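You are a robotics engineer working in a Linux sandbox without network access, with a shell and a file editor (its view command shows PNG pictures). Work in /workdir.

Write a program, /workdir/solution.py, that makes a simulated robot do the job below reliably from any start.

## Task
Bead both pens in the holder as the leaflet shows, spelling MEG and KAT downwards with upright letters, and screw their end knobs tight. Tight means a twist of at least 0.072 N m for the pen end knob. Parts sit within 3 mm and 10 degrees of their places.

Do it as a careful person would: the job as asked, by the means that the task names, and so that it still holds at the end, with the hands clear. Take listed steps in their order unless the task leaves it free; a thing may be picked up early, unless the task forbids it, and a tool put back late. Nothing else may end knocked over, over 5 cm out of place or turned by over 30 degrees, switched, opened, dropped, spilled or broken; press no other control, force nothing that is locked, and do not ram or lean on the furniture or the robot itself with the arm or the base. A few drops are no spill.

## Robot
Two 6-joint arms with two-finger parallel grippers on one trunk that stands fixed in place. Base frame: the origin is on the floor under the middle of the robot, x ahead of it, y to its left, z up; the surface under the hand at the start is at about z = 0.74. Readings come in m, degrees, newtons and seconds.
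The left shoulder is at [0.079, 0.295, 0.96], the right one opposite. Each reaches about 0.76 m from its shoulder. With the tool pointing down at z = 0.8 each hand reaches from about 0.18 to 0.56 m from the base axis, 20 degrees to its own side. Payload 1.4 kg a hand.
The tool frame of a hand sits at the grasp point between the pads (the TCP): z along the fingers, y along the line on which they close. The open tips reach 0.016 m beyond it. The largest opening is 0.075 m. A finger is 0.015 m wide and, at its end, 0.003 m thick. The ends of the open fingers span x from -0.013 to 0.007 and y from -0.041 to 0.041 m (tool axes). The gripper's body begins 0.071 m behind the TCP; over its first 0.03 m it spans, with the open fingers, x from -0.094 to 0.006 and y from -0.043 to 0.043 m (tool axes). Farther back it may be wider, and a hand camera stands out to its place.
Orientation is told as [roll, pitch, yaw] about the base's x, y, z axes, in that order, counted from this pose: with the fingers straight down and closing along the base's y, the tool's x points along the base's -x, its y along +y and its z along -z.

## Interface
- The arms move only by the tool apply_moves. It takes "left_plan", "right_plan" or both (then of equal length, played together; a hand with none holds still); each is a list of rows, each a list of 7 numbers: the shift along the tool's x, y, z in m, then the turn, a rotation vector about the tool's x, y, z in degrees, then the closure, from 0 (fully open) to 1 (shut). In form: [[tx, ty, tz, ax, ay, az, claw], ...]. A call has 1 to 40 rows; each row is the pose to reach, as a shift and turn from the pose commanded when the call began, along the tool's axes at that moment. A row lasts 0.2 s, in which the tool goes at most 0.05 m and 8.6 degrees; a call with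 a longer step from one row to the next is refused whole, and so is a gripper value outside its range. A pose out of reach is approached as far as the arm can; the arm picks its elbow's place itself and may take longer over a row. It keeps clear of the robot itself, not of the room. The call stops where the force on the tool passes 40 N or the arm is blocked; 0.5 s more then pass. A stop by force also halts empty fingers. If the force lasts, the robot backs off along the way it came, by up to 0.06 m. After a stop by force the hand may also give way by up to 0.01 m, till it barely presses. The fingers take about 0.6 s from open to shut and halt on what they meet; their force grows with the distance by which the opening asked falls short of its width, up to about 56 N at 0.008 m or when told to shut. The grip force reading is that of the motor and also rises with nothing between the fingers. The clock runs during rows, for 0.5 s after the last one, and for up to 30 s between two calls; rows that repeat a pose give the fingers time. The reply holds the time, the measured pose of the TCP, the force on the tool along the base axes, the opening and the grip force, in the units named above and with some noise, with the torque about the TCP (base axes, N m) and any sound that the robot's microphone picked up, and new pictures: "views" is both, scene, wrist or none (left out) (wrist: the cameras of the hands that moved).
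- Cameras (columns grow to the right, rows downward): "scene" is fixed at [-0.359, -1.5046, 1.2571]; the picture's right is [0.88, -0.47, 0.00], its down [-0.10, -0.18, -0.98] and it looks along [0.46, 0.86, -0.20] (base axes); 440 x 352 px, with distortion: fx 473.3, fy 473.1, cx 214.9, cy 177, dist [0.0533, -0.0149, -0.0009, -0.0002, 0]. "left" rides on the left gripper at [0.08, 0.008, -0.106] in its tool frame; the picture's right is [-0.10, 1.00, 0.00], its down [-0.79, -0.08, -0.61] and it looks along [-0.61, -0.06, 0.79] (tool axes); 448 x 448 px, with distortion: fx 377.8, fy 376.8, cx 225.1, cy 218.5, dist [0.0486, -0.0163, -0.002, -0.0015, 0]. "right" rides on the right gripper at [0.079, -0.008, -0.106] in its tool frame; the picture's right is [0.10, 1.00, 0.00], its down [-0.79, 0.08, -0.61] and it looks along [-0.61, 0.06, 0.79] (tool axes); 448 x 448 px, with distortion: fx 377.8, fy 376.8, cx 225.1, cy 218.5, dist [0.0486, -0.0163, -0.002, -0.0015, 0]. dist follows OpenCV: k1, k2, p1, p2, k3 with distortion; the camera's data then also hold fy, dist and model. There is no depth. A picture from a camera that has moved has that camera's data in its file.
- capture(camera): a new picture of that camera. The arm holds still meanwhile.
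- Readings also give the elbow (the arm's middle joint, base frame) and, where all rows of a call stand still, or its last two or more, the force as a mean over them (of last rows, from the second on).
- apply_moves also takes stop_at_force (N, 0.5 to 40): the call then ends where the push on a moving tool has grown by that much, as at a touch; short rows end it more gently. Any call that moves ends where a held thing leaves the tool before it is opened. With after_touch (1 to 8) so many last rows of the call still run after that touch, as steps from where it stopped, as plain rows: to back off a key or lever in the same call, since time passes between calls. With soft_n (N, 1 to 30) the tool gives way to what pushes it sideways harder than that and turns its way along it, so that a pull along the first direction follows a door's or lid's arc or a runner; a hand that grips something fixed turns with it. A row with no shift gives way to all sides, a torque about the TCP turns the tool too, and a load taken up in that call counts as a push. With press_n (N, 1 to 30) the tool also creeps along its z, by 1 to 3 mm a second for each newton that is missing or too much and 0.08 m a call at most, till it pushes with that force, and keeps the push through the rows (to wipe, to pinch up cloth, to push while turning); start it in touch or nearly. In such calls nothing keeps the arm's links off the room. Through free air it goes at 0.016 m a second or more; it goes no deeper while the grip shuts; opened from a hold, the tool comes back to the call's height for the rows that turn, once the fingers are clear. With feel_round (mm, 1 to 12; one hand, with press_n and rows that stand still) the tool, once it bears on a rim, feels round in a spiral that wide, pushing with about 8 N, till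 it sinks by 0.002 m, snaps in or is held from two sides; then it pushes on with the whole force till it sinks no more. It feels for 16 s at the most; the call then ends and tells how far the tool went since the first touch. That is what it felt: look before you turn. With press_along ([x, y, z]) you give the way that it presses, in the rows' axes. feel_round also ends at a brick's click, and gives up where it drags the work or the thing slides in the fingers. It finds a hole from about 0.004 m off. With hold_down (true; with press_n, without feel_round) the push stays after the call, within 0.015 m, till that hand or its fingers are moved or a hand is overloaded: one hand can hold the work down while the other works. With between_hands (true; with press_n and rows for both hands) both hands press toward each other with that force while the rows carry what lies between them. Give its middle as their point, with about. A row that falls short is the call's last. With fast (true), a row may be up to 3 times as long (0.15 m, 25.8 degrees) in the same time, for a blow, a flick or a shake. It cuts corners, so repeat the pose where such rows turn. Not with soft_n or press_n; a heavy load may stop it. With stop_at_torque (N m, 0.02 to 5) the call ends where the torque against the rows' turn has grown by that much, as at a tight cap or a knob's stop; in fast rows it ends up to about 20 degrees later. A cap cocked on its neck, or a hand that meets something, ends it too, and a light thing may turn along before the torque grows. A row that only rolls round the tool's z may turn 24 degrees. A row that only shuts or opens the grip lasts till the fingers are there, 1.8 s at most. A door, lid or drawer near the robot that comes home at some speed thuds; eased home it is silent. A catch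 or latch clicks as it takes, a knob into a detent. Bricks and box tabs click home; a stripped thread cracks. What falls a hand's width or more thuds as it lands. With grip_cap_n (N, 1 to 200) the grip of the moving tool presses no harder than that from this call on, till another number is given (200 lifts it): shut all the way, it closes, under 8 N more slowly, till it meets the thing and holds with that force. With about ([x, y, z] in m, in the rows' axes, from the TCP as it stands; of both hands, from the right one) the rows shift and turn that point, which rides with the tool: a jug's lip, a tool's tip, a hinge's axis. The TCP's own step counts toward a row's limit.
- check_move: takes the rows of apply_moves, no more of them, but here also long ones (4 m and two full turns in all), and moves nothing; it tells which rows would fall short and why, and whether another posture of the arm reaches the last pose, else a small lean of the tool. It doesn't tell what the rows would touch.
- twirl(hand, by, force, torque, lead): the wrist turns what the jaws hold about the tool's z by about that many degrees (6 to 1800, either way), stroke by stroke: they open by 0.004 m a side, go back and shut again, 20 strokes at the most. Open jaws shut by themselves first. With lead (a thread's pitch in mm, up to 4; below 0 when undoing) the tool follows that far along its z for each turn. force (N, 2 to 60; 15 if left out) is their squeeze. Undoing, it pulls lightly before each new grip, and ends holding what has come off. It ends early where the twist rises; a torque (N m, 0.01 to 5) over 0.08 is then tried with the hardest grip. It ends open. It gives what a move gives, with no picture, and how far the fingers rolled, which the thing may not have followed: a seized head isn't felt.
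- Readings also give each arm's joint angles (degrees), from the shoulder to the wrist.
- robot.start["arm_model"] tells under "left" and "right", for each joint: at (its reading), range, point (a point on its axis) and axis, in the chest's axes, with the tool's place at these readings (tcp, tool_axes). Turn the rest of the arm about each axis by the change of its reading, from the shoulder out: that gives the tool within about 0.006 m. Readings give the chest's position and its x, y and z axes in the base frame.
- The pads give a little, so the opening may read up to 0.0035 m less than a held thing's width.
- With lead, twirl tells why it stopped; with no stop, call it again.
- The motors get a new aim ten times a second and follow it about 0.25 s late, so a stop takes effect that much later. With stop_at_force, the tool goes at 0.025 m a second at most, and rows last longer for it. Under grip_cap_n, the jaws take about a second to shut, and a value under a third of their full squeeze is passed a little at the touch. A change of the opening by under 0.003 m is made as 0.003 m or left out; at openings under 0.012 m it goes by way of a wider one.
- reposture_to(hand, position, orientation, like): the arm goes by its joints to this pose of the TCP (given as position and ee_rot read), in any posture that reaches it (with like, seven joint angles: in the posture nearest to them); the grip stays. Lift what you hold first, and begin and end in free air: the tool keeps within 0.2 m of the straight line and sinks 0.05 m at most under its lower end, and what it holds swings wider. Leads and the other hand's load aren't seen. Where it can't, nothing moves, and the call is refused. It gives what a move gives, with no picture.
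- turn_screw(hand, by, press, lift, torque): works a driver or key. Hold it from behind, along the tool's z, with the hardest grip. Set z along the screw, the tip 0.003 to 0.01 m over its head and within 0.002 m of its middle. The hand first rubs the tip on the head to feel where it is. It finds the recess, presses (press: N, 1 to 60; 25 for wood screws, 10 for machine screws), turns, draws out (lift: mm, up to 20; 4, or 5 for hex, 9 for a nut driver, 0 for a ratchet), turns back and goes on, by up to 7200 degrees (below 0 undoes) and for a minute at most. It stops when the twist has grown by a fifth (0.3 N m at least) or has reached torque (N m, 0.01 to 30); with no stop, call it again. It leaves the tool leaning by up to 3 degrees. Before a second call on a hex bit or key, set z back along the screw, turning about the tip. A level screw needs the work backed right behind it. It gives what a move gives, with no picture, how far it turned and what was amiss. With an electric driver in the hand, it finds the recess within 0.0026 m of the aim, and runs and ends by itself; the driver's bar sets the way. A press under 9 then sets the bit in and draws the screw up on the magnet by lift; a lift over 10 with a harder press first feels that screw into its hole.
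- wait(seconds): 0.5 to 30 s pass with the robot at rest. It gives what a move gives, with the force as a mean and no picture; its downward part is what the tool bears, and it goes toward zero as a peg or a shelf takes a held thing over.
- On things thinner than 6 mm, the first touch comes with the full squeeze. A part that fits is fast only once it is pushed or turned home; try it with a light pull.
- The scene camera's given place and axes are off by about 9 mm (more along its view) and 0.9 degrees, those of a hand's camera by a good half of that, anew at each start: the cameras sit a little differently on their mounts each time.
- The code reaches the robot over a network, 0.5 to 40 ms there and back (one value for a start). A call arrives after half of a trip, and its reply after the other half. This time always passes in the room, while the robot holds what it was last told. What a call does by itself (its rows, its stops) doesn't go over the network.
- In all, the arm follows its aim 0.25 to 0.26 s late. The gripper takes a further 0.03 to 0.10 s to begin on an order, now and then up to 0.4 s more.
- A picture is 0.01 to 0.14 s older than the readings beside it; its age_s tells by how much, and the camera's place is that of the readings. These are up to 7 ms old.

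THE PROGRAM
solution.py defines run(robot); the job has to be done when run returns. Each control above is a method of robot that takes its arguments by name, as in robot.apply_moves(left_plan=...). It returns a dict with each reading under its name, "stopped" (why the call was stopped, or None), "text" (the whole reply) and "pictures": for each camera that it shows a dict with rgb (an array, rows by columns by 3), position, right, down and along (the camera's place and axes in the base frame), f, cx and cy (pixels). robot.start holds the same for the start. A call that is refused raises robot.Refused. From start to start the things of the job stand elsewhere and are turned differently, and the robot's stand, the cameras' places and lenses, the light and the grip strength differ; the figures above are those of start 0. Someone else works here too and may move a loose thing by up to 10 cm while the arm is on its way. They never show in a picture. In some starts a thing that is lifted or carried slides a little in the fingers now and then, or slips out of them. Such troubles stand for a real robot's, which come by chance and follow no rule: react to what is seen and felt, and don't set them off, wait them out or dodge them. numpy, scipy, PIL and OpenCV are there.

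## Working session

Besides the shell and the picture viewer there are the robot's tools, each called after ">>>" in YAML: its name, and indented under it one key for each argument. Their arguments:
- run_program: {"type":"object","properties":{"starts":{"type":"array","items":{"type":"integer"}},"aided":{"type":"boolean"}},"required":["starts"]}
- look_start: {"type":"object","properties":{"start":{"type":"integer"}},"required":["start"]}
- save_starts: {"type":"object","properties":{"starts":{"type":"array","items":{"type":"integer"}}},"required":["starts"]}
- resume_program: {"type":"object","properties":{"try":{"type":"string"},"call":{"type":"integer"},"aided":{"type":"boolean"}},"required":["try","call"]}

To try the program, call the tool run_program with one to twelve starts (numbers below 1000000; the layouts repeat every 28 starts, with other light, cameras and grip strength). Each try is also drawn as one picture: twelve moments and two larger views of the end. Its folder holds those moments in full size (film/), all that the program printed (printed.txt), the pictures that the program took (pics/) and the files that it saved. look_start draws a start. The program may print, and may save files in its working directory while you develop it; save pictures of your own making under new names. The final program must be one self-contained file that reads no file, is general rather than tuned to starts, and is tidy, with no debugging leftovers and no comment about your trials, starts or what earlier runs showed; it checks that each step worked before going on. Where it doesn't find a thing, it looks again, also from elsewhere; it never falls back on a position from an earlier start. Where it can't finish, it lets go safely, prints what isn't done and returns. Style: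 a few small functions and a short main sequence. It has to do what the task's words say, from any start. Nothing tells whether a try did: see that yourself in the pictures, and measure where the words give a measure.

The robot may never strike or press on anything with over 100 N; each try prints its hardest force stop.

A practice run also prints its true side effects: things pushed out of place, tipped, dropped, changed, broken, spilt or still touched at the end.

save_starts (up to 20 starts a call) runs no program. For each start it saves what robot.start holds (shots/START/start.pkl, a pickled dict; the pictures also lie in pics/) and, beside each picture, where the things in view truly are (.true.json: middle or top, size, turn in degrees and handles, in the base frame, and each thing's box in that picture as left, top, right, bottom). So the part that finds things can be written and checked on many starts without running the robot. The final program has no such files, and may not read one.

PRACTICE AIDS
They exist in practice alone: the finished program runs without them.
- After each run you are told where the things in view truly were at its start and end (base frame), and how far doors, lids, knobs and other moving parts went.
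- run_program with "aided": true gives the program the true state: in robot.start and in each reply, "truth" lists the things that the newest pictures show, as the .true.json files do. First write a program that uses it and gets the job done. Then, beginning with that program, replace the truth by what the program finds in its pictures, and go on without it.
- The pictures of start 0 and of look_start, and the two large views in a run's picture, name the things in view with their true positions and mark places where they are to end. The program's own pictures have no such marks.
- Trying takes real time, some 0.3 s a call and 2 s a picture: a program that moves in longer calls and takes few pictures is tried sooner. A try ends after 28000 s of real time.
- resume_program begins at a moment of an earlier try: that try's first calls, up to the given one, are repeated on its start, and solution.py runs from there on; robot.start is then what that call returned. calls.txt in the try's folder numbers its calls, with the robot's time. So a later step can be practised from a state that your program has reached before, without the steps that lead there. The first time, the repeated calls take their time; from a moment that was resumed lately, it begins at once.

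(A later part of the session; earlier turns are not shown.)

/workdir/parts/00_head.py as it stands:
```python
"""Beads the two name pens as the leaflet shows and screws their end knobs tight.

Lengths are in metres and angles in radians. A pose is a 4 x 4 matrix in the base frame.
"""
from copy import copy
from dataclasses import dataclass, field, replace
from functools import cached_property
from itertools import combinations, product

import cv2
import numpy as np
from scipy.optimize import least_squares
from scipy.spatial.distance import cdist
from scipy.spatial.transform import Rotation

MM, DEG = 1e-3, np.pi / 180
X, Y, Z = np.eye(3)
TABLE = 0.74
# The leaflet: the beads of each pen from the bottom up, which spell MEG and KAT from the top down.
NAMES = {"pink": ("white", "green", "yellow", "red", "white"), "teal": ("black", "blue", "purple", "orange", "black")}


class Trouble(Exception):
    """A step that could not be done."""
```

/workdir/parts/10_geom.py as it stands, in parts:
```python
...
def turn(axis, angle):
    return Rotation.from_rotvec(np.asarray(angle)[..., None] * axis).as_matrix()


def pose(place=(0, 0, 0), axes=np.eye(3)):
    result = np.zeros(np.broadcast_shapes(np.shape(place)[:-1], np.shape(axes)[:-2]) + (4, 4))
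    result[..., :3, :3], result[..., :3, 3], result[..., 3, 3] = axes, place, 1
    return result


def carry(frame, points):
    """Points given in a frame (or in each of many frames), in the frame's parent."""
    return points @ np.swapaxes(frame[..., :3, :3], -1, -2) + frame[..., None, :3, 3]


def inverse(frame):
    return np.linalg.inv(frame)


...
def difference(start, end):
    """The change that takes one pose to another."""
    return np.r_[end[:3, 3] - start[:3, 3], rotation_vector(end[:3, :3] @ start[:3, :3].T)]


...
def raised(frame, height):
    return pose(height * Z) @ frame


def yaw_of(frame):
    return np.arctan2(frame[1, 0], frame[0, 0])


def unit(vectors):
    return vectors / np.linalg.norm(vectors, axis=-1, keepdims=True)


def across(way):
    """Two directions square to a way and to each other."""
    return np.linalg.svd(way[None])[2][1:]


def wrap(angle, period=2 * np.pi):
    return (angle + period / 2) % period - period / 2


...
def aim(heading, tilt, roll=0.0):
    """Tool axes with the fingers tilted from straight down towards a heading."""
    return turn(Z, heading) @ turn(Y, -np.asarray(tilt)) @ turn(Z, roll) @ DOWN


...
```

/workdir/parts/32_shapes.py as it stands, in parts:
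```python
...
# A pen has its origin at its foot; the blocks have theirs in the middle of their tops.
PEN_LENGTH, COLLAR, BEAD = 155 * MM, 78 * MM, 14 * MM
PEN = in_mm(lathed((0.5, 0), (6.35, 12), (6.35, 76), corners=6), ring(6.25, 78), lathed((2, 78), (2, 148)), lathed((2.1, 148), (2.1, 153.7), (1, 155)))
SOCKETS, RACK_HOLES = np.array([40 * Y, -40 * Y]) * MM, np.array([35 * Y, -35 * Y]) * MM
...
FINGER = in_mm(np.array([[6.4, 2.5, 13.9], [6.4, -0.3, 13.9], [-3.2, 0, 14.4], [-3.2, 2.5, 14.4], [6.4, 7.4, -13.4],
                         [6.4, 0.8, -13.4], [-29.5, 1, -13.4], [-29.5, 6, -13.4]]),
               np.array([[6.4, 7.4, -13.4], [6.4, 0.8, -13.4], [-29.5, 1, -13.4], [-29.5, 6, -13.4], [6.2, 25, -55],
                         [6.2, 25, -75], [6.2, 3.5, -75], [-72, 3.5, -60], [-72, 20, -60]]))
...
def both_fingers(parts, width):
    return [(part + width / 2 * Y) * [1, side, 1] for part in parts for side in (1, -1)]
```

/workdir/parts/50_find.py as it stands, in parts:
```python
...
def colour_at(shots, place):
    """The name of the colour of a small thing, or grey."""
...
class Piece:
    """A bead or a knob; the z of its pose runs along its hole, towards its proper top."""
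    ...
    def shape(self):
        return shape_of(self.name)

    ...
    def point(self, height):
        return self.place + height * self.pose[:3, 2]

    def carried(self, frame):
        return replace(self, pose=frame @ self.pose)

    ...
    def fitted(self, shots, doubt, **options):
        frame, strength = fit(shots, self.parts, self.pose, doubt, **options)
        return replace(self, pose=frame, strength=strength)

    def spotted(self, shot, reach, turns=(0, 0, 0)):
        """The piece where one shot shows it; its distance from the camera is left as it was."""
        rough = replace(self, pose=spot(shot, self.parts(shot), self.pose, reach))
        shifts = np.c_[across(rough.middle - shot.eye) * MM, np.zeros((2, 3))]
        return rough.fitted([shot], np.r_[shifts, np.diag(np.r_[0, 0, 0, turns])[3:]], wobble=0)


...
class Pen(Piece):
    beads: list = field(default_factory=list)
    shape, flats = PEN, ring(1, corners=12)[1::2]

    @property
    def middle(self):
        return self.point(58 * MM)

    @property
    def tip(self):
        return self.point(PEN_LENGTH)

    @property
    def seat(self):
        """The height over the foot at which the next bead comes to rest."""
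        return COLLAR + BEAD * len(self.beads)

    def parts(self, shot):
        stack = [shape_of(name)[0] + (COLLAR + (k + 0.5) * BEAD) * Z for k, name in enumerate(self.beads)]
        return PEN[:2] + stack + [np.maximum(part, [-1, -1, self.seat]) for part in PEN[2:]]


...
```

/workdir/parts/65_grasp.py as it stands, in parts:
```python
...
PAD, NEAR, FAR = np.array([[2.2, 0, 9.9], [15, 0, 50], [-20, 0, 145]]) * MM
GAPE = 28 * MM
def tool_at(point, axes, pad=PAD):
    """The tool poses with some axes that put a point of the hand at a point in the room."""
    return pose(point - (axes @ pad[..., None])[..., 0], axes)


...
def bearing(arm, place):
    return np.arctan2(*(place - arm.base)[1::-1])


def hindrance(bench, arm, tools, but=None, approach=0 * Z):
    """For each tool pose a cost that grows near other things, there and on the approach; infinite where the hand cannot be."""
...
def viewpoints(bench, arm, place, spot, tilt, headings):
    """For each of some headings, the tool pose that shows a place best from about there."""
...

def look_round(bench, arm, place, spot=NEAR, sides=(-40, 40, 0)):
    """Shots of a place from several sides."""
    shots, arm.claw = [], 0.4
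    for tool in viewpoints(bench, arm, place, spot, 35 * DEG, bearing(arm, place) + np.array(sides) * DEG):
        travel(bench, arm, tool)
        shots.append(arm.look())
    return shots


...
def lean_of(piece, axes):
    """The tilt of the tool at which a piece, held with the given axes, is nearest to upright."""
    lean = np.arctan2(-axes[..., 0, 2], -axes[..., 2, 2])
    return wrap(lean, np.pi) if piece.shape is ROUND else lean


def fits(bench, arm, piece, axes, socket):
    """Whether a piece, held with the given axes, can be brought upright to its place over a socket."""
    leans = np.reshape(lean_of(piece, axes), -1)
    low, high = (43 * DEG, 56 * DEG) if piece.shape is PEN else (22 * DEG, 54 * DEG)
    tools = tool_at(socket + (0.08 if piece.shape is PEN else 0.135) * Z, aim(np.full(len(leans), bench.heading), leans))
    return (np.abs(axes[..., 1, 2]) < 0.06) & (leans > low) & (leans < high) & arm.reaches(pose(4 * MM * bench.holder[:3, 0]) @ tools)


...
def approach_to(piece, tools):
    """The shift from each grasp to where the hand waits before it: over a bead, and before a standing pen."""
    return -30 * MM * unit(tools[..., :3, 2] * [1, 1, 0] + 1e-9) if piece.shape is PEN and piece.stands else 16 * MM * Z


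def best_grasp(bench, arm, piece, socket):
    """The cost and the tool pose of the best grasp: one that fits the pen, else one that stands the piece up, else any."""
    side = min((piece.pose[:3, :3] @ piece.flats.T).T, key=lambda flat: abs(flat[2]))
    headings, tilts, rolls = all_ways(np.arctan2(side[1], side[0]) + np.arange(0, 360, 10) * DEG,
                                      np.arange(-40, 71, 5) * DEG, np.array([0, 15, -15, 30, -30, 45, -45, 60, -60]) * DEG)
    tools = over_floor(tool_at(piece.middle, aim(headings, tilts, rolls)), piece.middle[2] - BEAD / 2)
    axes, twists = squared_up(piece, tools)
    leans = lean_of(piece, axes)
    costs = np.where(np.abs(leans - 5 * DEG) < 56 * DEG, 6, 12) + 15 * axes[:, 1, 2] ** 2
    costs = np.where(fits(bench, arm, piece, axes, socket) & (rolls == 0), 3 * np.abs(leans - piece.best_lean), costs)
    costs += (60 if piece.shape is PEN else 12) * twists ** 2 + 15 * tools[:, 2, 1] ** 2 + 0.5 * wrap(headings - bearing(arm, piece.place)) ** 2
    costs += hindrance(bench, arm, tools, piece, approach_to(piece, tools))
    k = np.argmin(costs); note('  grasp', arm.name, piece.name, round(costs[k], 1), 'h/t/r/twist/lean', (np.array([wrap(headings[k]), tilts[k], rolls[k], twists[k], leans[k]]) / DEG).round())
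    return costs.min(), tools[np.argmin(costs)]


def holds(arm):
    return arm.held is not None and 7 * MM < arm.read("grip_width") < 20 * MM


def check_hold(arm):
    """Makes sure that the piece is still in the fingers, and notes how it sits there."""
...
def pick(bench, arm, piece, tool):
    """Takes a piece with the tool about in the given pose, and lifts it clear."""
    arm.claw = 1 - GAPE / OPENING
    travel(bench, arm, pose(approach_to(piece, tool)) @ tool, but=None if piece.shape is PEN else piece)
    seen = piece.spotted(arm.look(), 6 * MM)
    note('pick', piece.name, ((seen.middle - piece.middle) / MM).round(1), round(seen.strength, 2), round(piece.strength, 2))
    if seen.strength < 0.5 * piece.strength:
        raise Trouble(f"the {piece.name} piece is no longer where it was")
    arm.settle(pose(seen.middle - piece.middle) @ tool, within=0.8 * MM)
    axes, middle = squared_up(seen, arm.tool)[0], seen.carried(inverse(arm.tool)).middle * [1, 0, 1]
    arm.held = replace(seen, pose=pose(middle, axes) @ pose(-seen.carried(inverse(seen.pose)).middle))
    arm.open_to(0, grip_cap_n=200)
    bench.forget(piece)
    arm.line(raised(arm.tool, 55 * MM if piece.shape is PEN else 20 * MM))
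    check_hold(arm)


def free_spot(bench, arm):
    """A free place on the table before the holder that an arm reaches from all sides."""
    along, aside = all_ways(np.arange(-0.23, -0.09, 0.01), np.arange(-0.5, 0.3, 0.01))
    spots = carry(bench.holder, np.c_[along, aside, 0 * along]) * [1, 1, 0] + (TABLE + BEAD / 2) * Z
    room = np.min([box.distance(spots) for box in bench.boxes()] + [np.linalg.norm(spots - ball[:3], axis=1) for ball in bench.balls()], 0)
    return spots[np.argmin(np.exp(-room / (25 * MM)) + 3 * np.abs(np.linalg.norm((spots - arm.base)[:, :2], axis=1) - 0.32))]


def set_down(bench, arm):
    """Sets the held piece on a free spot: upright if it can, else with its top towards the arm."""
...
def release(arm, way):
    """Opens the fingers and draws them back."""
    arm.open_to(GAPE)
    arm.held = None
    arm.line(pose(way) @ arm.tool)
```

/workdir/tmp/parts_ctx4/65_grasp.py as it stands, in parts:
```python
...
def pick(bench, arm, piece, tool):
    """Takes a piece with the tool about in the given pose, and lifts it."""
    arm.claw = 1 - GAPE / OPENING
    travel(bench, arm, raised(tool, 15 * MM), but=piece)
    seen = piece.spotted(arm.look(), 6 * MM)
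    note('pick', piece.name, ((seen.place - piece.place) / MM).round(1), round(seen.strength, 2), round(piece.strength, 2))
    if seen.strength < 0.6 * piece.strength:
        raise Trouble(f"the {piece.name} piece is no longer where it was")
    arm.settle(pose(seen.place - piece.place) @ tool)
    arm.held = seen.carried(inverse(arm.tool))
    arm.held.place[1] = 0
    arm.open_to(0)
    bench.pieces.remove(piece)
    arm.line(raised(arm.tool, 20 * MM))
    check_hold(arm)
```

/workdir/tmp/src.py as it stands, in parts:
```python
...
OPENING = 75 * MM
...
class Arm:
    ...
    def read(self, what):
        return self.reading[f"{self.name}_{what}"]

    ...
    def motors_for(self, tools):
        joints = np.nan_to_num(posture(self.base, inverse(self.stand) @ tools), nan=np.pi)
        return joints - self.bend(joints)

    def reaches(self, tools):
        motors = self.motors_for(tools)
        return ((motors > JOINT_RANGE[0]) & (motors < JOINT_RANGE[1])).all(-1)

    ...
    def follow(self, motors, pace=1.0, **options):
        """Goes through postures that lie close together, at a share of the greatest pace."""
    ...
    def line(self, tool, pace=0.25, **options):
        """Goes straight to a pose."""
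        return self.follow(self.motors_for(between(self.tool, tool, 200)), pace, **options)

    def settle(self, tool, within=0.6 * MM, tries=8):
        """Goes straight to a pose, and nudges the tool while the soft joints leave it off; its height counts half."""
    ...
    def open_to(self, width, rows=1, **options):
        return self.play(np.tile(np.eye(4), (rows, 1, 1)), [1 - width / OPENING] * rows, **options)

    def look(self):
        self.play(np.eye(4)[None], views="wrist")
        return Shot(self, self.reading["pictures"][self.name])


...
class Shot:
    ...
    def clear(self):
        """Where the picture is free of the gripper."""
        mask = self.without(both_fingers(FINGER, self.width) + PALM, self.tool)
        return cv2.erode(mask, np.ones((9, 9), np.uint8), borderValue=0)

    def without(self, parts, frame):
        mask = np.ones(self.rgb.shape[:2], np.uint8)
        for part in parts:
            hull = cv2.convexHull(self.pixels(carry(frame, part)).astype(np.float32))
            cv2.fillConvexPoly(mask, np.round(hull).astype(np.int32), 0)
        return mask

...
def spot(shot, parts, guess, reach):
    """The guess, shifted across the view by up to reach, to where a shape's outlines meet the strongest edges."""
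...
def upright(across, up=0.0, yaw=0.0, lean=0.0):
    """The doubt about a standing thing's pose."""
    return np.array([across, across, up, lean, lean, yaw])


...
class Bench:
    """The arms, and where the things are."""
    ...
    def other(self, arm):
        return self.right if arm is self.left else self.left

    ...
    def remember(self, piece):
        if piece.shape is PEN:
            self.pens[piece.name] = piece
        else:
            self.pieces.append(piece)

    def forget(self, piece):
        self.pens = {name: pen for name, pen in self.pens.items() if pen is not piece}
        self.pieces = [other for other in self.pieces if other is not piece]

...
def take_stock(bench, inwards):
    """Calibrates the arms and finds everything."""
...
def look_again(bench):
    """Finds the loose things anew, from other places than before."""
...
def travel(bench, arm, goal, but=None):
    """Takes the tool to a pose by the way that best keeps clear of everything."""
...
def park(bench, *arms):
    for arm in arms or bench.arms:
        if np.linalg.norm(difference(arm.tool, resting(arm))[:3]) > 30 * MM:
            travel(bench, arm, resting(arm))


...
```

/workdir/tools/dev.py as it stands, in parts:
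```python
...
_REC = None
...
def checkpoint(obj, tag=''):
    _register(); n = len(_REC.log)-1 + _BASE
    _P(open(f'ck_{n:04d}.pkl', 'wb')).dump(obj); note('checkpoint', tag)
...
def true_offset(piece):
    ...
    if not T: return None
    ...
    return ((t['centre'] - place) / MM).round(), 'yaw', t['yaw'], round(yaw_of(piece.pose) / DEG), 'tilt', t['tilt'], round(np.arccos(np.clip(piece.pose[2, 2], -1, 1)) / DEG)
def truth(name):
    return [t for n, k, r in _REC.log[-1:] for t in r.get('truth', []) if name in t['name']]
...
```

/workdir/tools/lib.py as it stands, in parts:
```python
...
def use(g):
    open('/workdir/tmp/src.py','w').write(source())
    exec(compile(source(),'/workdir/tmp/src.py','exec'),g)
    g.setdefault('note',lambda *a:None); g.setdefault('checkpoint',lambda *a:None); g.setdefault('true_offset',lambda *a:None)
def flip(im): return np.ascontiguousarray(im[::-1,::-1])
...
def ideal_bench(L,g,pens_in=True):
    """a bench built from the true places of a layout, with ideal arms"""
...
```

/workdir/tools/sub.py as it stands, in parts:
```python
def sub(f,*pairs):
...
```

```bash
cd /workdir && cat > tools/ed.py <<'EOF'
from sub import *
sub('65_grasp.py','''    costs = np.where(np.abs(leans - 5 * DEG) < 56 * DEG, 6, 12) + 15 * axes[:, 1, 2] ** 2
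''','''    costs = np.minimum(np.where(np.abs(leans - 5 * DEG) < 56 * DEG, 6, 12) + 15 * axes[:, 1, 2] ** 2, 12)
''',
'''    return spots[np.argmin(np.exp(-room / (25 * MM)) + 3 * np.abs(np.linalg.norm((spots - arm.base)[:, :2], axis=1) - 0.32))]
''','''    own, other = (np.linalg.norm((spots - each.base)[:, :2], axis=1) for each in (arm, bench.other(arm)))
    return spots[np.argmin(np.exp(-room / (25 * MM)) + 3 * np.abs(own - 0.32) + other)]
''',
'''def look_round(bench, arm, place, spot=NEAR, sides=(-40, 40, 0)):''','''def look_round(bench, arm, place, spot=NEAR, tilt=35 * DEG):''',
'''spot, 35 * DEG, bearing(arm, place) + np.array(sides) * DEG)''','''spot, tilt, bearing(arm, place) + np.array([-40, 40, 0]) * DEG)''',
'''    arm.open_to(GAPE)
    arm.held = None
''','''    arm.open_to(GAPE, grip_cap_n=200)
    arm.held = None
''','arm.open_to(0, grip_cap_n=200)','arm.open_to(0)')
sub('50_find.py','''    beads: list = field(default_factory=list)''','''    """A pen, with the names of the beads on it."""
    beads: list = field(default_factory=list)''')
sub('32_shapes.py','PEN_LENGTH, COLLAR, BEAD = 155 * MM, 78 * MM, 14 * MM','PEN_LENGTH, COLLAR, BEAD, PEN_FOOT = 155 * MM, 78 * MM, 14 * MM, TABLE + 6 * MM')
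EOF
cd tools && python3 ed.py && cd .. && cat > parts/68_fetch.py <<'EOF'
# ---------------------------------------------------------------- fetching

COLOURLESS = ("white", "black", "knob")


def examine_pen(bench, arm, pen):
    shots = look_round(bench, arm, pen.point(0.08), FAR / 1.5, 45 * DEG)
    seen = pen.fitted(shots, upright(3 * MM, MM, 0, 2 * DEG), reach=8, wobble=1.5)
    note('examine pen', pen.name, ((seen.middle - pen.middle) / MM).round(1), round(seen.strength, 2), 'true', true_offset(seen))
    checkpoint((shots, pen, seen), 'close')
    bench.forget(pen)
    if seen.strength < 0.6 or colour_at(shots, seen.middle) != pen.name:
        return None
    bench.remember(seen)
    return seen


def candidates(bench, name):
    """What may be the thing of some name, the likeliest first."""
    if name in NAMES:
        return [bench.pens[name]] if name in bench.pens else []
    alike = [piece for piece in bench.pieces if piece.name == name or (name in COLOURLESS and piece.name in COLOURLESS)]
    return sorted(alike, key=lambda piece: (piece.name != name, np.linalg.norm(piece.place - bench.holder[:3, 3])))


def find(bench, name, socket):
    """The arm that takes a thing best, and the thing as that arm has seen it from close by."""
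    for again in (False, True):
        if again:
            look_again(bench)
        for piece in candidates(bench, name):
            costs = [best_grasp(bench, arm, piece, socket)[0] for arm in bench.arms]
            if min(costs) < np.inf:
                arm = bench.arms[np.argmin(costs)]
                park(bench, bench.other(arm))
                seen = (examine_pen if piece.shape is PEN else examine)(bench, arm, piece)
                if seen and seen.name == name:
                    return arm, seen
    raise Trouble(f"no {name} piece was found within reach")


def fetch(bench, name, socket):
    """Takes a thing so that it can go to its place over a socket, first setting it down better where needed."""
    for _ in range(5):
        park(bench)
        arm, piece = find(bench, name, socket)
        cost, tool = best_grasp(bench, arm, piece, socket)
        if cost < np.inf:
            pick(bench, arm, piece, tool)
            if fits(bench, arm, arm.held, arm.held.pose[:3, :3], socket, slack=3 * DEG).all():
                return arm
            put_away(bench, arm)
    raise Trouble(f"the {name} piece could not be taken as needed")


def put_away(bench, arm):
    """Returns a held pen to the rack, and sets any other piece on the table."""
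    if arm.held.shape is not PEN:
        return set_down(bench, arm)
    others = [pen.place for pen in bench.pens.values()] + [bench.holder[:3, 3]]
    hole = max(carry(bench.rack, RACK_HOLES), key=lambda hole: cdist([hole], others).min())
    heading = bearing(arm, hole)
    insert(bench, arm, hole, heading + wrap(yaw_of(bench.rack) - heading, 60 * DEG))


def let_go(bench):
    """Puts down what a hand still holds, and draws the arms back."""
    for arm in bench.arms:
        if holds(arm):
            put_away(bench, arm)
        elif arm.read("grip_width") < 20 * MM:
            release(arm, 0 * Z)
    park(bench)


EOF
cat > parts/70_pens.py <<'EOF'
# ---------------------------------------------------------------- putting things in their places

def lower(arm, tool):
    """Goes straight down to a pose unless something bars the way; returns the height that is left."""
    for _ in range(2):
        stopped = arm.line(tool, stop_at_force=12)
        note('lower', (difference(tool, arm.tool)[:3] / MM).round(1), arm.read('force'), bool(stopped))
        if not stopped:
            break
    return arm.tool[2, 3] - tool[2, 3]


def holding_up(arm, point, heading):
    """The tool pose that holds a piece upright with its lower end at a point."""
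    return tool_at(point, aim(heading, lean_of(arm.held, arm.held.pose[:3, :3])), arm.held.mouth)


def insert(bench, arm, hole, heading):
    """Lowers the held pen into a hole and leaves it there, trying a little to each side where it does not go in."""
    travel(bench, arm, holding_up(arm, hole + 15 * MM * Z, heading))
    for x, y, twist in ((0, 0, 0), (-4, 0, 6), (4, 0, -6), (0, -4, 15), (0, 4, -15), (0, 0, 30)):
        check_hold(arm)
        over = holding_up(arm, hole + np.array([x, y, 6]) * MM, heading + twist * DEG)
        arm.settle(over, within=MM)
        if lower(arm, raised(over, PEN_FOOT - hole[2] - 6 * MM)) < 6 * MM:
            bench.remember(arm.held.carried(arm.tool))
            return release(arm, approach_to(arm.held, arm.tool) + 10 * MM * Z)
        arm.line(raised(over, 5 * MM))
    raise Trouble(f"the {arm.held.name} pen does not go into its hole")


def sits(bench, goal):
    """Whether the hand that is nearest sees a thing in its place on the holder."""
    arm = min(bench.arms, key=lambda arm: np.linalg.norm(arm.tool[:3, 3] - goal.middle))
    arm.claw = 0.4
    travel(bench, arm, viewpoints(bench, arm, goal.middle, 1.3 * NEAR, 45 * DEG, [bench.heading])[0])
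    shot = arm.look()
    seen = goal.spotted(shot, 5 * MM)
    colour = colour_at([shot], seen.middle)
    note('sits', goal.name, colour, ((seen.middle - goal.middle) / MM).round(1), round(seen.strength, 2), 'true', true_offset(goal))
    checkpoint(([shot], goal, seen), 'sits')
    return seen.strength > 0.45 and colour in {"white": ["grey"], "knob": ["grey", "black"]}.get(goal.name, [goal.name])


def place(bench, goal, put):
    """Tries to put a thing in its place until it is seen there."""
    for _ in range(ATTEMPTS):
        try:
            put()
        except Trouble as trouble:
            note('TROUBLE', trouble)
            print(f"Trying again, as {trouble}.")
            let_go(bench)
        if sits(bench, goal):
            return
        note('NOT SEATED')
    raise Trouble(f"the {goal.name} piece is not in its place")


def seat_pen(bench, name):
    socket = bench.sockets[name]
    goal = Pen(name, pose((*socket[:2], PEN_FOOT), bench.holder[:3, :3]))
    place(bench, goal, lambda: insert(bench, fetch(bench, name, socket), socket, bench.heading))
    bench.remember(goal)


EOF
cat > tools/ed.py <<'EOF'
from sub import *
sub('00_head.py','''

class Trouble''','''ATTEMPTS = 4


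class Trouble''')
sub('65_grasp.py','def fits(bench, arm, piece, axes, socket):','def fits(bench, arm, piece, axes, socket, slack=0.0):',
'''    tools = tool_at(socket + (0.08 if piece.shape is PEN else 0.135) * Z, aim(np.full(len(leans), bench.heading), leans))
    return (np.abs(axes[..., 1, 2]) < 0.06) & (leans > low) & (leans < high) & arm.reaches(pose(4 * MM * bench.holder[:3, 0]) @ tools)
''','''    farthest = socket + (0.08 if piece.shape is PEN else 0.135) * Z + (0.002 if slack else 0.008) * bench.holder[:3, 0]
    tools = tool_at(farthest, aim(np.full(len(leans), bench.heading), leans))
    return (np.abs(axes[..., 1, 2]) < 0.06) & (leans > low - slack) & (leans < high + slack) & arm.reaches(tools)
''')
EOF
cd tools && python3 ed.py && cd .. && cat > parts/75_thread.py <<'EOF'
# ---------------------------------------------------------------- threading

def held_from_side(shot, arm):
    """The piece that an arm holds, where a shot of the other hand shows it behind the nearer finger."""
    fingers = both_fingers(FINGER, arm.read("grip_width"))
    tool = spot(shot, fingers + [carry(arm.held.pose, arm.held.shape[0])], arm.tool, 8 * MM)
    nearer = fingers[int((shot.eye - tool[:3, 3]) @ tool[:3, 1] < 0)::2]
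    shot.clear = shot.clear * cv2.erode(shot.without(nearer, tool), np.ones((3, 3), np.uint8))
    return arm.held.carried(tool).spotted(shot, 3 * MM)


def sighted(bench, arm, pen):
    """The way from the held piece's mouth to the pen's tip, from the cameras of both hands."""
    shots = check_hold(arm), bench.other(arm).look()
    held = arm.held.carried(arm.tool)
    rows, values = [], []
    for shot in shots:
        rod = pen.spotted(shot, 8 * MM, (DEG, DEG, 0))
        piece = held if shot.arm is arm else held_from_side(shot, arm)
        rows.append(across(rod.tip - shot.eye))
        values.append(rows[-1] @ (rod.tip - piece.mouth))
        note(' ', shot.arm.name, 'rod', ((rod.tip - pen.tip) / MM).round(1), round(rod.strength, 2), 'piece', ((piece.place - held.place) / MM).round(1), round(piece.strength, 2))
    way, misfit = np.linalg.lstsq(np.vstack(rows), np.concatenate(values), rcond=None)[:2]
    note(' way', (way / MM).round(1), 'misfit', (np.sqrt(misfit) / MM).round(1), 'true', true_way(held, pen))
    checkpoint((shots, held, pen), 'sighted')
    return way


def line_up(bench, arm, pen, gap=4 * MM):
    """Brings the held piece upright and square just over a pen's tip, with the other hand watching from the side.

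    Returns the tool pose at which the piece's mouth meets the tip.
    """
    travel(bench, arm, holding_up(arm, pen.tip + 12 * MM * Z, bench.heading), but=pen)
    watcher = bench.other(arm)
    watcher.claw = 0.9
    travel(bench, watcher, viewpoints(bench, watcher, pen.tip, FAR, 50 * DEG, [bench.heading + arm.side * 50 * DEG])[0])
    for _ in range(5):
        way = sighted(bench, arm, pen)
        on_tip = holding_up(arm, arm.held.carried(arm.tool).mouth + way, bench.heading)
        if np.linalg.norm((way + gap * Z) * [1, 1, 0.3]) < 0.8 * MM:
            break
        arm.settle(raised(on_tip, gap), within=0.5 * MM)
    return on_tip


def thread(bench, pen, name):
    """Fetches a bead and lowers it down a pen's rod, or fetches a knob and sets it on the tip."""
    arm = fetch(bench, name, bench.sockets[pen.name])
    entry, aside = (4 * MM, 2 * MM) if name == "knob" else (14 * MM, 4 * MM)
    for _ in range(ATTEMPTS):
        on_tip = line_up(bench, arm, pen)
        if lower(arm, raised(on_tip, -entry)) < 5 * MM and np.linalg.norm(sighted(bench, arm, pen)[:2]) < aside:
            if name != "knob":
                lower(arm, raised(on_tip, pen.seat - PEN_LENGTH))
            return release(arm, 15 * MM * Z - 30 * MM * bench.holder[:3, 0])
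        note('MISSED')
        arm.line(raised(on_tip, 10 * MM))
    raise Trouble(f"the {name} piece does not go onto the {pen.name} pen")


def add_bead(bench, name):
    pen = bench.pens[name]
    bead = Piece(NAMES[name][len(pen.beads)], pen.pose @ pose((pen.seat + BEAD / 2) * Z))
    place(bench, bead, lambda: thread(bench, pen, bead.name))
    pen.beads.append(bead.name)


EOF
cat > parts/80_knob.py <<'EOF'
# ---------------------------------------------------------------- the knobs

STROKE, PITCH, THREAD = 90 * DEG, 0.7 * MM, 4.3 * MM
# Squeezes in N, under which the knob slips in the pads at a growing twist, and twists in N m beyond the arm's own friction.
SQUEEZES, HOME, TIGHT = (20, 30, 40, 200), 0.045, 0.11
# The pen's play in its socket, and how far it winds up for each N m.
PEN_PLAY, WIND_UP = 6 * DEG, 75 * DEG


def best_swing(bench, arm, knob, pen):
    """The cost, the first heading and the tilt of the best clockwise stroke about a knob."""
    headings, choices = bearing(arm, knob.place) + np.arange(120, -121, -5) * DEG, []
    count = round(STROKE / (5 * DEG)) + 1
    for tilt in np.arange(30, 56, 5) * DEG:
        tools = tool_at(knob.place, aim(headings, np.full(len(headings), tilt)))
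        costs = hindrance(bench, arm, tools, pen, 8 * MM * unit(knob.place - arm.base)) + 0.1 * (headings - bearing(arm, knob.place)) ** 2
        choices += [(costs[k:k + count].mean() + abs(tilt - 40 * DEG), headings[k], tilt) for k in range(len(headings) - count + 1)]
    return min(choices)


def stroke_knob(arm, tool_for, squeeze, friction):
    """Grips the knob and turns it by one stroke; returns the mean torque against it."""
    def swing(start, end):
        return arm.follow(arm.motors_for(tool_for(np.linspace(start, end, 100))))

    arm.settle(tool_for(0), within=MM)
    arm.open_to(0, grip_cap_n=squeeze)
    if not 10 * MM < arm.read("grip_width") < 16 * MM:
        raise Trouble("the knob is not in the fingers")
    torques, stops = [], np.r_[0, np.linspace(STROKE / 3, STROKE, 6)]
    for start, end in zip(stops, stops[1:]):
        if swing(start, end):
            raise Trouble("the hand was stopped while turning the knob")
        torques.append(arm.read("moment")[2])
    twist = np.mean(torques) - friction
    note('stroke', squeeze, arm.read('grip_width'), arm.read('grasp_force'), torques, round(np.mean(torques), 3), round(twist, 3), arm.read('force'))
    eased = STROKE - (PEN_PLAY + WIND_UP * twist if twist > HOME else 0)
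    if eased < STROKE:
        swing(STROKE, eased)
    arm.open_to(GAPE)
    swing(eased, 0)
    return np.mean(torques)


def tighten(bench, pen, knob):
    """Turns a knob home, and then with a growing squeeze until the twist is well over what is asked."""
    park(bench)
    arm = min(bench.arms, key=lambda arm: best_swing(bench, arm, knob, pen)[0])
    shots = look_round(bench, arm, knob.place, 1.3 * NEAR, 45 * DEG)
    capped = replace(pen, beads=pen.beads + ["knob"]).fitted(shots, upright(MM, 1.5 * MM, 0, DEG), reach=6, wobble=1.5)
    knob = replace(knob, pose=capped.pose @ inverse(pen.pose) @ knob.pose)
    cost, heading, tilt = best_swing(bench, arm, knob, pen)
    note('tighten', arm.name, round(cost, 1), round(heading / DEG), round(tilt / DEG), ((capped.tip - pen.tip) / MM).round(1), round(capped.strength, 2), 'true', true_offset(knob))
    checkpoint((shots, pen, capped), 'capped')
    if cost == np.inf:
        raise Trouble("no arm can turn the knob")
    arm.claw = 1 - GAPE / OPENING
    travel(bench, arm, tool_at(knob.place + 20 * MM * Z, aim(heading, tilt)), but=pen)
    torques, level = [], 0
    while len(torques) < 45:
        middle = knob.place - min(len(torques) * PITCH * STROKE / (2 * np.pi), THREAD) * Z
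        friction = np.median(torques) if len(torques) > 3 else np.inf
        torques.append(stroke_knob(arm, lambda angle: tool_at(middle, aim(heading - angle, tilt + 0 * angle)), SQUEEZES[level], friction))
        if len(torques) % 8 == 0: arm.look(); note('  knob', true_things(pen))
        twist = torques[-1] - friction
        if level and (twist > TIGHT or (twist > 0.7 * TIGHT and level == len(SQUEEZES) - 1)):
            return release(arm, 25 * MM * Z)
        level = min(level + 1, len(SQUEEZES) - 1) if twist > HOME else 0
    raise Trouble("the knob does not come tight")


def screw_on(bench, name):
    pen = bench.pens[name]
    knob = Piece("knob", pen.pose @ pose((PEN_LENGTH + 4.7 * MM) * Z))
    for attempt in range(ATTEMPTS):
        if not (attempt and sits(bench, knob)):
            place(bench, knob, lambda: thread(bench, pen, "knob"))
        try:
            return tighten(bench, pen, knob)
        except Trouble as trouble:
            note('TROUBLE', trouble)
            print(f"Trying again, as {trouble}.")
            let_go(bench)
    raise Trouble(f"the knob of the {name} pen is not tight")


EOF
cat > parts/90_main.py <<'EOF'
# ---------------------------------------------------------------- the job

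def prepare(bench):
    for attempt in range(ATTEMPTS):
        try:
            return take_stock(bench, attempt * 5 * DEG)
        except Trouble as trouble:
            note('TROUBLE', trouble)
            print(f"Looking again, as {trouble}.")
    raise Trouble("the things for the job were not found")


def leaflet_steps(bench):
    """What is to be done, in order: the words for it, the function and the pen."""
    nearest_first = sorted(NAMES, key=lambda name: bench.pens[name].place @ bench.holder[:3, 0] if name in bench.pens else np.inf)
    return ([(f"the {name} pen into the holder", seat_pen, name) for name in nearest_first]
            + [(f"the {beads[k]} bead onto the {name} pen", add_bead, name) for k in range(5) for name, beads in NAMES.items()]
            + [(f"a knob tight onto the {name} pen", screw_on, name) for name in NAMES])


def work(bench, steps):
    while steps:
        note('STEP', steps[0][0]); checkpoint((bench, len(steps)), 'step')
        _, step, name = steps[0]
        step(bench, name)
        steps.pop(0)
    note('FINISHED'); checkpoint((bench, 0), 'step'); final_report(bench)
    park(bench)


def run(robot):
    bench = Bench(robot)
    steps = leaflet_steps(bench)
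    try:
        prepare(bench)
        steps = leaflet_steps(bench)
        work(bench, steps)
    except (Trouble, robot.Refused) as trouble:
        note('GIVING UP', _tb.format_exc())
        print(f"Stopping, as {trouble}. Not done: {'; '.join(words for words, _, _ in steps[:2])}.")
        if bench.board is not None:
            let_go(bench)
EOF
cat > tools/ed.py <<'EOF'
s=open('/workdir/tools/dev.py').read()
s=s.replace("def truth(name):",'''def _truths(): return [t for n, k, r in _REC.log[-2:] for t in r.get('truth', [])]
def true_way(held, pen):
    key = 'knob' if held.name == 'knob' else held.name + ' '
    P = [t for t in _truths() if t['name'] == pen.name + ' pen']; B = [t for t in _truths() if key in t['name'] and not t['name'].endswith('pen')]
    if not P or not B: return None
    b = min(B, key=lambda t: np.linalg.norm(t['centre'] - held.place)); p = P[-1]
    socket = np.array(p['centre'])
    return (np.r_[socket[:2] - b['centre'][:2], p['foot_top_z'][1] - b['foot_top_z'][0]] / MM).round(), 'yaw', b['yaw'], 'tilt', b['tilt'], p['tilt']
def true_things(pen):
    T = {(t['name'], round(t['centre'][2], 2)): t for t in _truths() if np.hypot(*(t['centre'] - pen.place)[:2]) < .02}
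    return [(t['name'].split()[0], t['foot_top_z'][0], t['yaw'], t['tilt']) for t in sorted(T.values(), key=lambda t: t['centre'][2])]
def final_report(bench):
    if 'truth' not in _REC.start: return
    park(bench)
    for pen in bench.pens.values():
        arm = bench.left
        travel(bench, arm, viewpoints(bench, arm, pen.point(.12), FAR, 45 * DEG, [bench.heading])[0]); arm.look()
        note('RESULT', pen.name, true_things(pen))
def truth(name):''')
open('/workdir/tools/dev.py','w').write(s)
s=open('/workdir/tools/lib.py').read()
s=s.replace("g.setdefault('true_offset',lambda *a:None)","[g.setdefault(k,lambda *a:None) for k in ('true_offset','true_way','true_things')]")
open('/workdir/tools/lib.py','w').write(s)
EOF
cd tools && python3 ed.py && cat > t48.py <<'EOF'
from lib import *
use(globals())
for L in (0,4,7,9,11,23,25):
    b=ideal_bench(L,globals(),True);out=[]
    for n,pen in b.pens.items():
        knob=Piece('knob',pen.pose@pose(.16*Z))
        out+=[(n,a.name[0],[round(float(v),1) for v in np.array(best_swing(b,a,knob,pen))/[1,DEG,DEG]]) for a in b.arms]
    print(L,out)
N=[]
def note(*a): N.append(a)
for L in range(28):
    b=ideal_bench(L,globals(),False);out=[]
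    for n,pen in b.pens.items(): pen.pose=pen.pose@pose(axes=turn(Z,30*DEG))
    for n in sorted(NAMES,key=lambda n:b.pens[n].place@b.holder[:3,0]):
        sock=carry(b.holder,SOCKETS)[int(n=='teal')];p=b.pens[n]
        N.clear();r=[best_grasp(b,a,p,sock)[0] for a in b.arms];m=N[np.argmin(r)]
        out.append(f'{m[1][0]} {m[3]} {m[5].astype(int).tolist()}');b.pens[n]=Pen(n,pose(sock-.04*Z,b.holder[:3,:3]))
    print(L,out)
EOF
python3 t48.py; cd ..; tools/build.sh
```

```text
0 [('pink', 'l', [0.0, 27.3, 40.0]), ('pink', 'r', [inf, 11.2, 30.0]), ('teal', 'l', [0.0, 19.4, 40.0]), ('teal', 'r', [0.2, 80.7, 50.0])]
4 [('pink', 'l', [0.0, 14.7, 40.0]), ('pink', 'r', [0.0, 82.4, 40.0]), ('teal', 'l', [0.0, 7.6, 40.0]), ('teal', 'r', [0.0, 75.3, 40.0])]
7 [('pink', 'l', [0.0, 31.3, 40.0]), ('pink', 'r', [inf, 17.4, 30.0]), ('teal', 'l', [0.0, 22.1, 40.0]), ('teal', 'r', [0.2, 87.3, 50.0])]
9 [('pink', 'l', [0.0, 67.9, 40.0]), ('pink', 'r', [inf, 39.4, 30.0]), ('teal', 'l', [0.0, 54.9, 40.0]), ('teal', 'r', [inf, 33.7, 30.0])]
11 [('pink', 'l', [0.0, 32.5, 40.0]), ('pink', 'r', [inf, 14.7, 30.0]), ('teal', 'l', [0.0, 24.0, 40.0]), ('teal', 'r', [inf, 9.6, 30.0])]
23 [('pink', 'l', [0.0, 15.8, 40.0]), ('pink', 'r', [0.0, 81.1, 40.0]), ('teal', 'l', [0.0, 8.8, 40.0]), ('teal', 'r', [0.0, 74.2, 40.0])]
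25 [('pink', 'l', [0.0, 32.9, 40.0]), ('pink', 'r', [inf, 13.7, 30.0]), ('teal', 'l', [0.0, 24.7, 40.0]), ('teal', 'r', [inf, 8.7, 30.0])]
0 ['r 0.3 [24, 50, 0, 0, 50]', 'l 0.2 [24, 45, 0, 0, 45]']
1 ['r 0.2 [28, 45, 0, 0, 45]', 'l 0.2 [-32, 45, 0, 0, 45]']
2 ['l 0.2 [-18, 45, 0, 0, 45]', 'l 0.1 [-18, 45, 0, 0, 45]']
3 ['l 0.2 [-17, 45, 0, 0, 45]', 'l 0.2 [-17, 45, 0, 0, 45]']
4 ['r 0.2 [62, 45, 0, 0, 45]', 'l 0.2 [2, 45, 0, 0, 45]']
5 ['l 0.2 [-18, 45, 0, 0, 45]', 'l 0.1 [-18, 45, 0, 0, 45]']
6 ['r 0.2 [67, 45, 0, 0, 45]', 'r 0.2 [67, 45, 0, 0, 45]']
7 ['l 0.2 [-26, 45, 0, 0, 45]', 'l 2.5 [44, 45, 0, 10, 45]']
8 ['l 0.2 [0, 45, 0, 0, 45]', 'l 0.1 [0, 45, 0, 0, 45]']
9 ['l 1.2 [-24, 45, 0, 0, 45]', 'l 0.9 [-24, 45, 0, 0, 45]']
10 ['l 0.2 [-20, 45, 0, 0, 45]', 'l 0.1 [-20, 45, 0, 0, 45]']
11 ['l 0.2 [23, 45, 0, 0, 45]', 'l 0.2 [23, 45, 0, 0, 45]']
12 ['l 0.2 [-21, 45, 0, 0, 45]', 'l 0.1 [-21, 45, 0, 0, 45]']
13 ['l 0.2 [-13, 45, 0, 0, 45]', 'l 0.1 [-13, 45, 0, 0, 45]']
14 ['l 0.5 [-7, 45, 0, 0, 45]', 'l 0.1 [-7, 45, 0, 0, 45]']
15 ['l 0.2 [-3, 45, 0, 0, 45]', 'l 0.1 [-3, 45, 0, 0, 45]']
16 ['l 0.6 [-30, 45, 0, 0, 45]', 'l 0.2 [-30, 45, 0, 0, 45]']
17 ['l 0.2 [4, 45, 0, 0, 45]', 'r 0.2 [64, 45, 0, 0, 45]']
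18 ['l 0.2 [-19, 45, 0, 0, 45]', 'l 0.2 [-19, 45, 0, 0, 45]']
19 ['l 0.1 [-2, 45, 0, 0, 45]', 'r 0.2 [58, 45, 0, 0, 45]']
20 ['r 0.2 [28, 45, 0, 0, 45]', 'l 0.2 [-32, 45, 0, 0, 45]']
21 ['l 0.2 [-13, 45, 0, 0, 45]', 'l 0.1 [-13, 45, 0, 0, 45]']
22 ['r 0.1 [58, 45, 0, 0, 45]', 'l 0.1 [-2, 45, 0, 0, 45]']
23 ['l 0.2 [-30, 45, 0, 0, 45]', 'l 0.2 [-30, 45, 0, 0, 45]']
24 ['l 0.3 [16, 45, 0, 0, 45]', 'l 0.2 [16, 45, 0, 0, 45]']
25 ['l 0.2 [0, 45, 0, 0, 45]', 'l 0.1 [0, 45, 0, 0, 45]']
26 ['l 0.2 [-16, 45, 0, 0, 45]', 'l 0.1 [-16, 45, 0, 0, 45]']
27 ['r 0.2 [72, 45, 0, 0, 45]', 'r 0.2 [72, 45, 0, 0, 45]']
```

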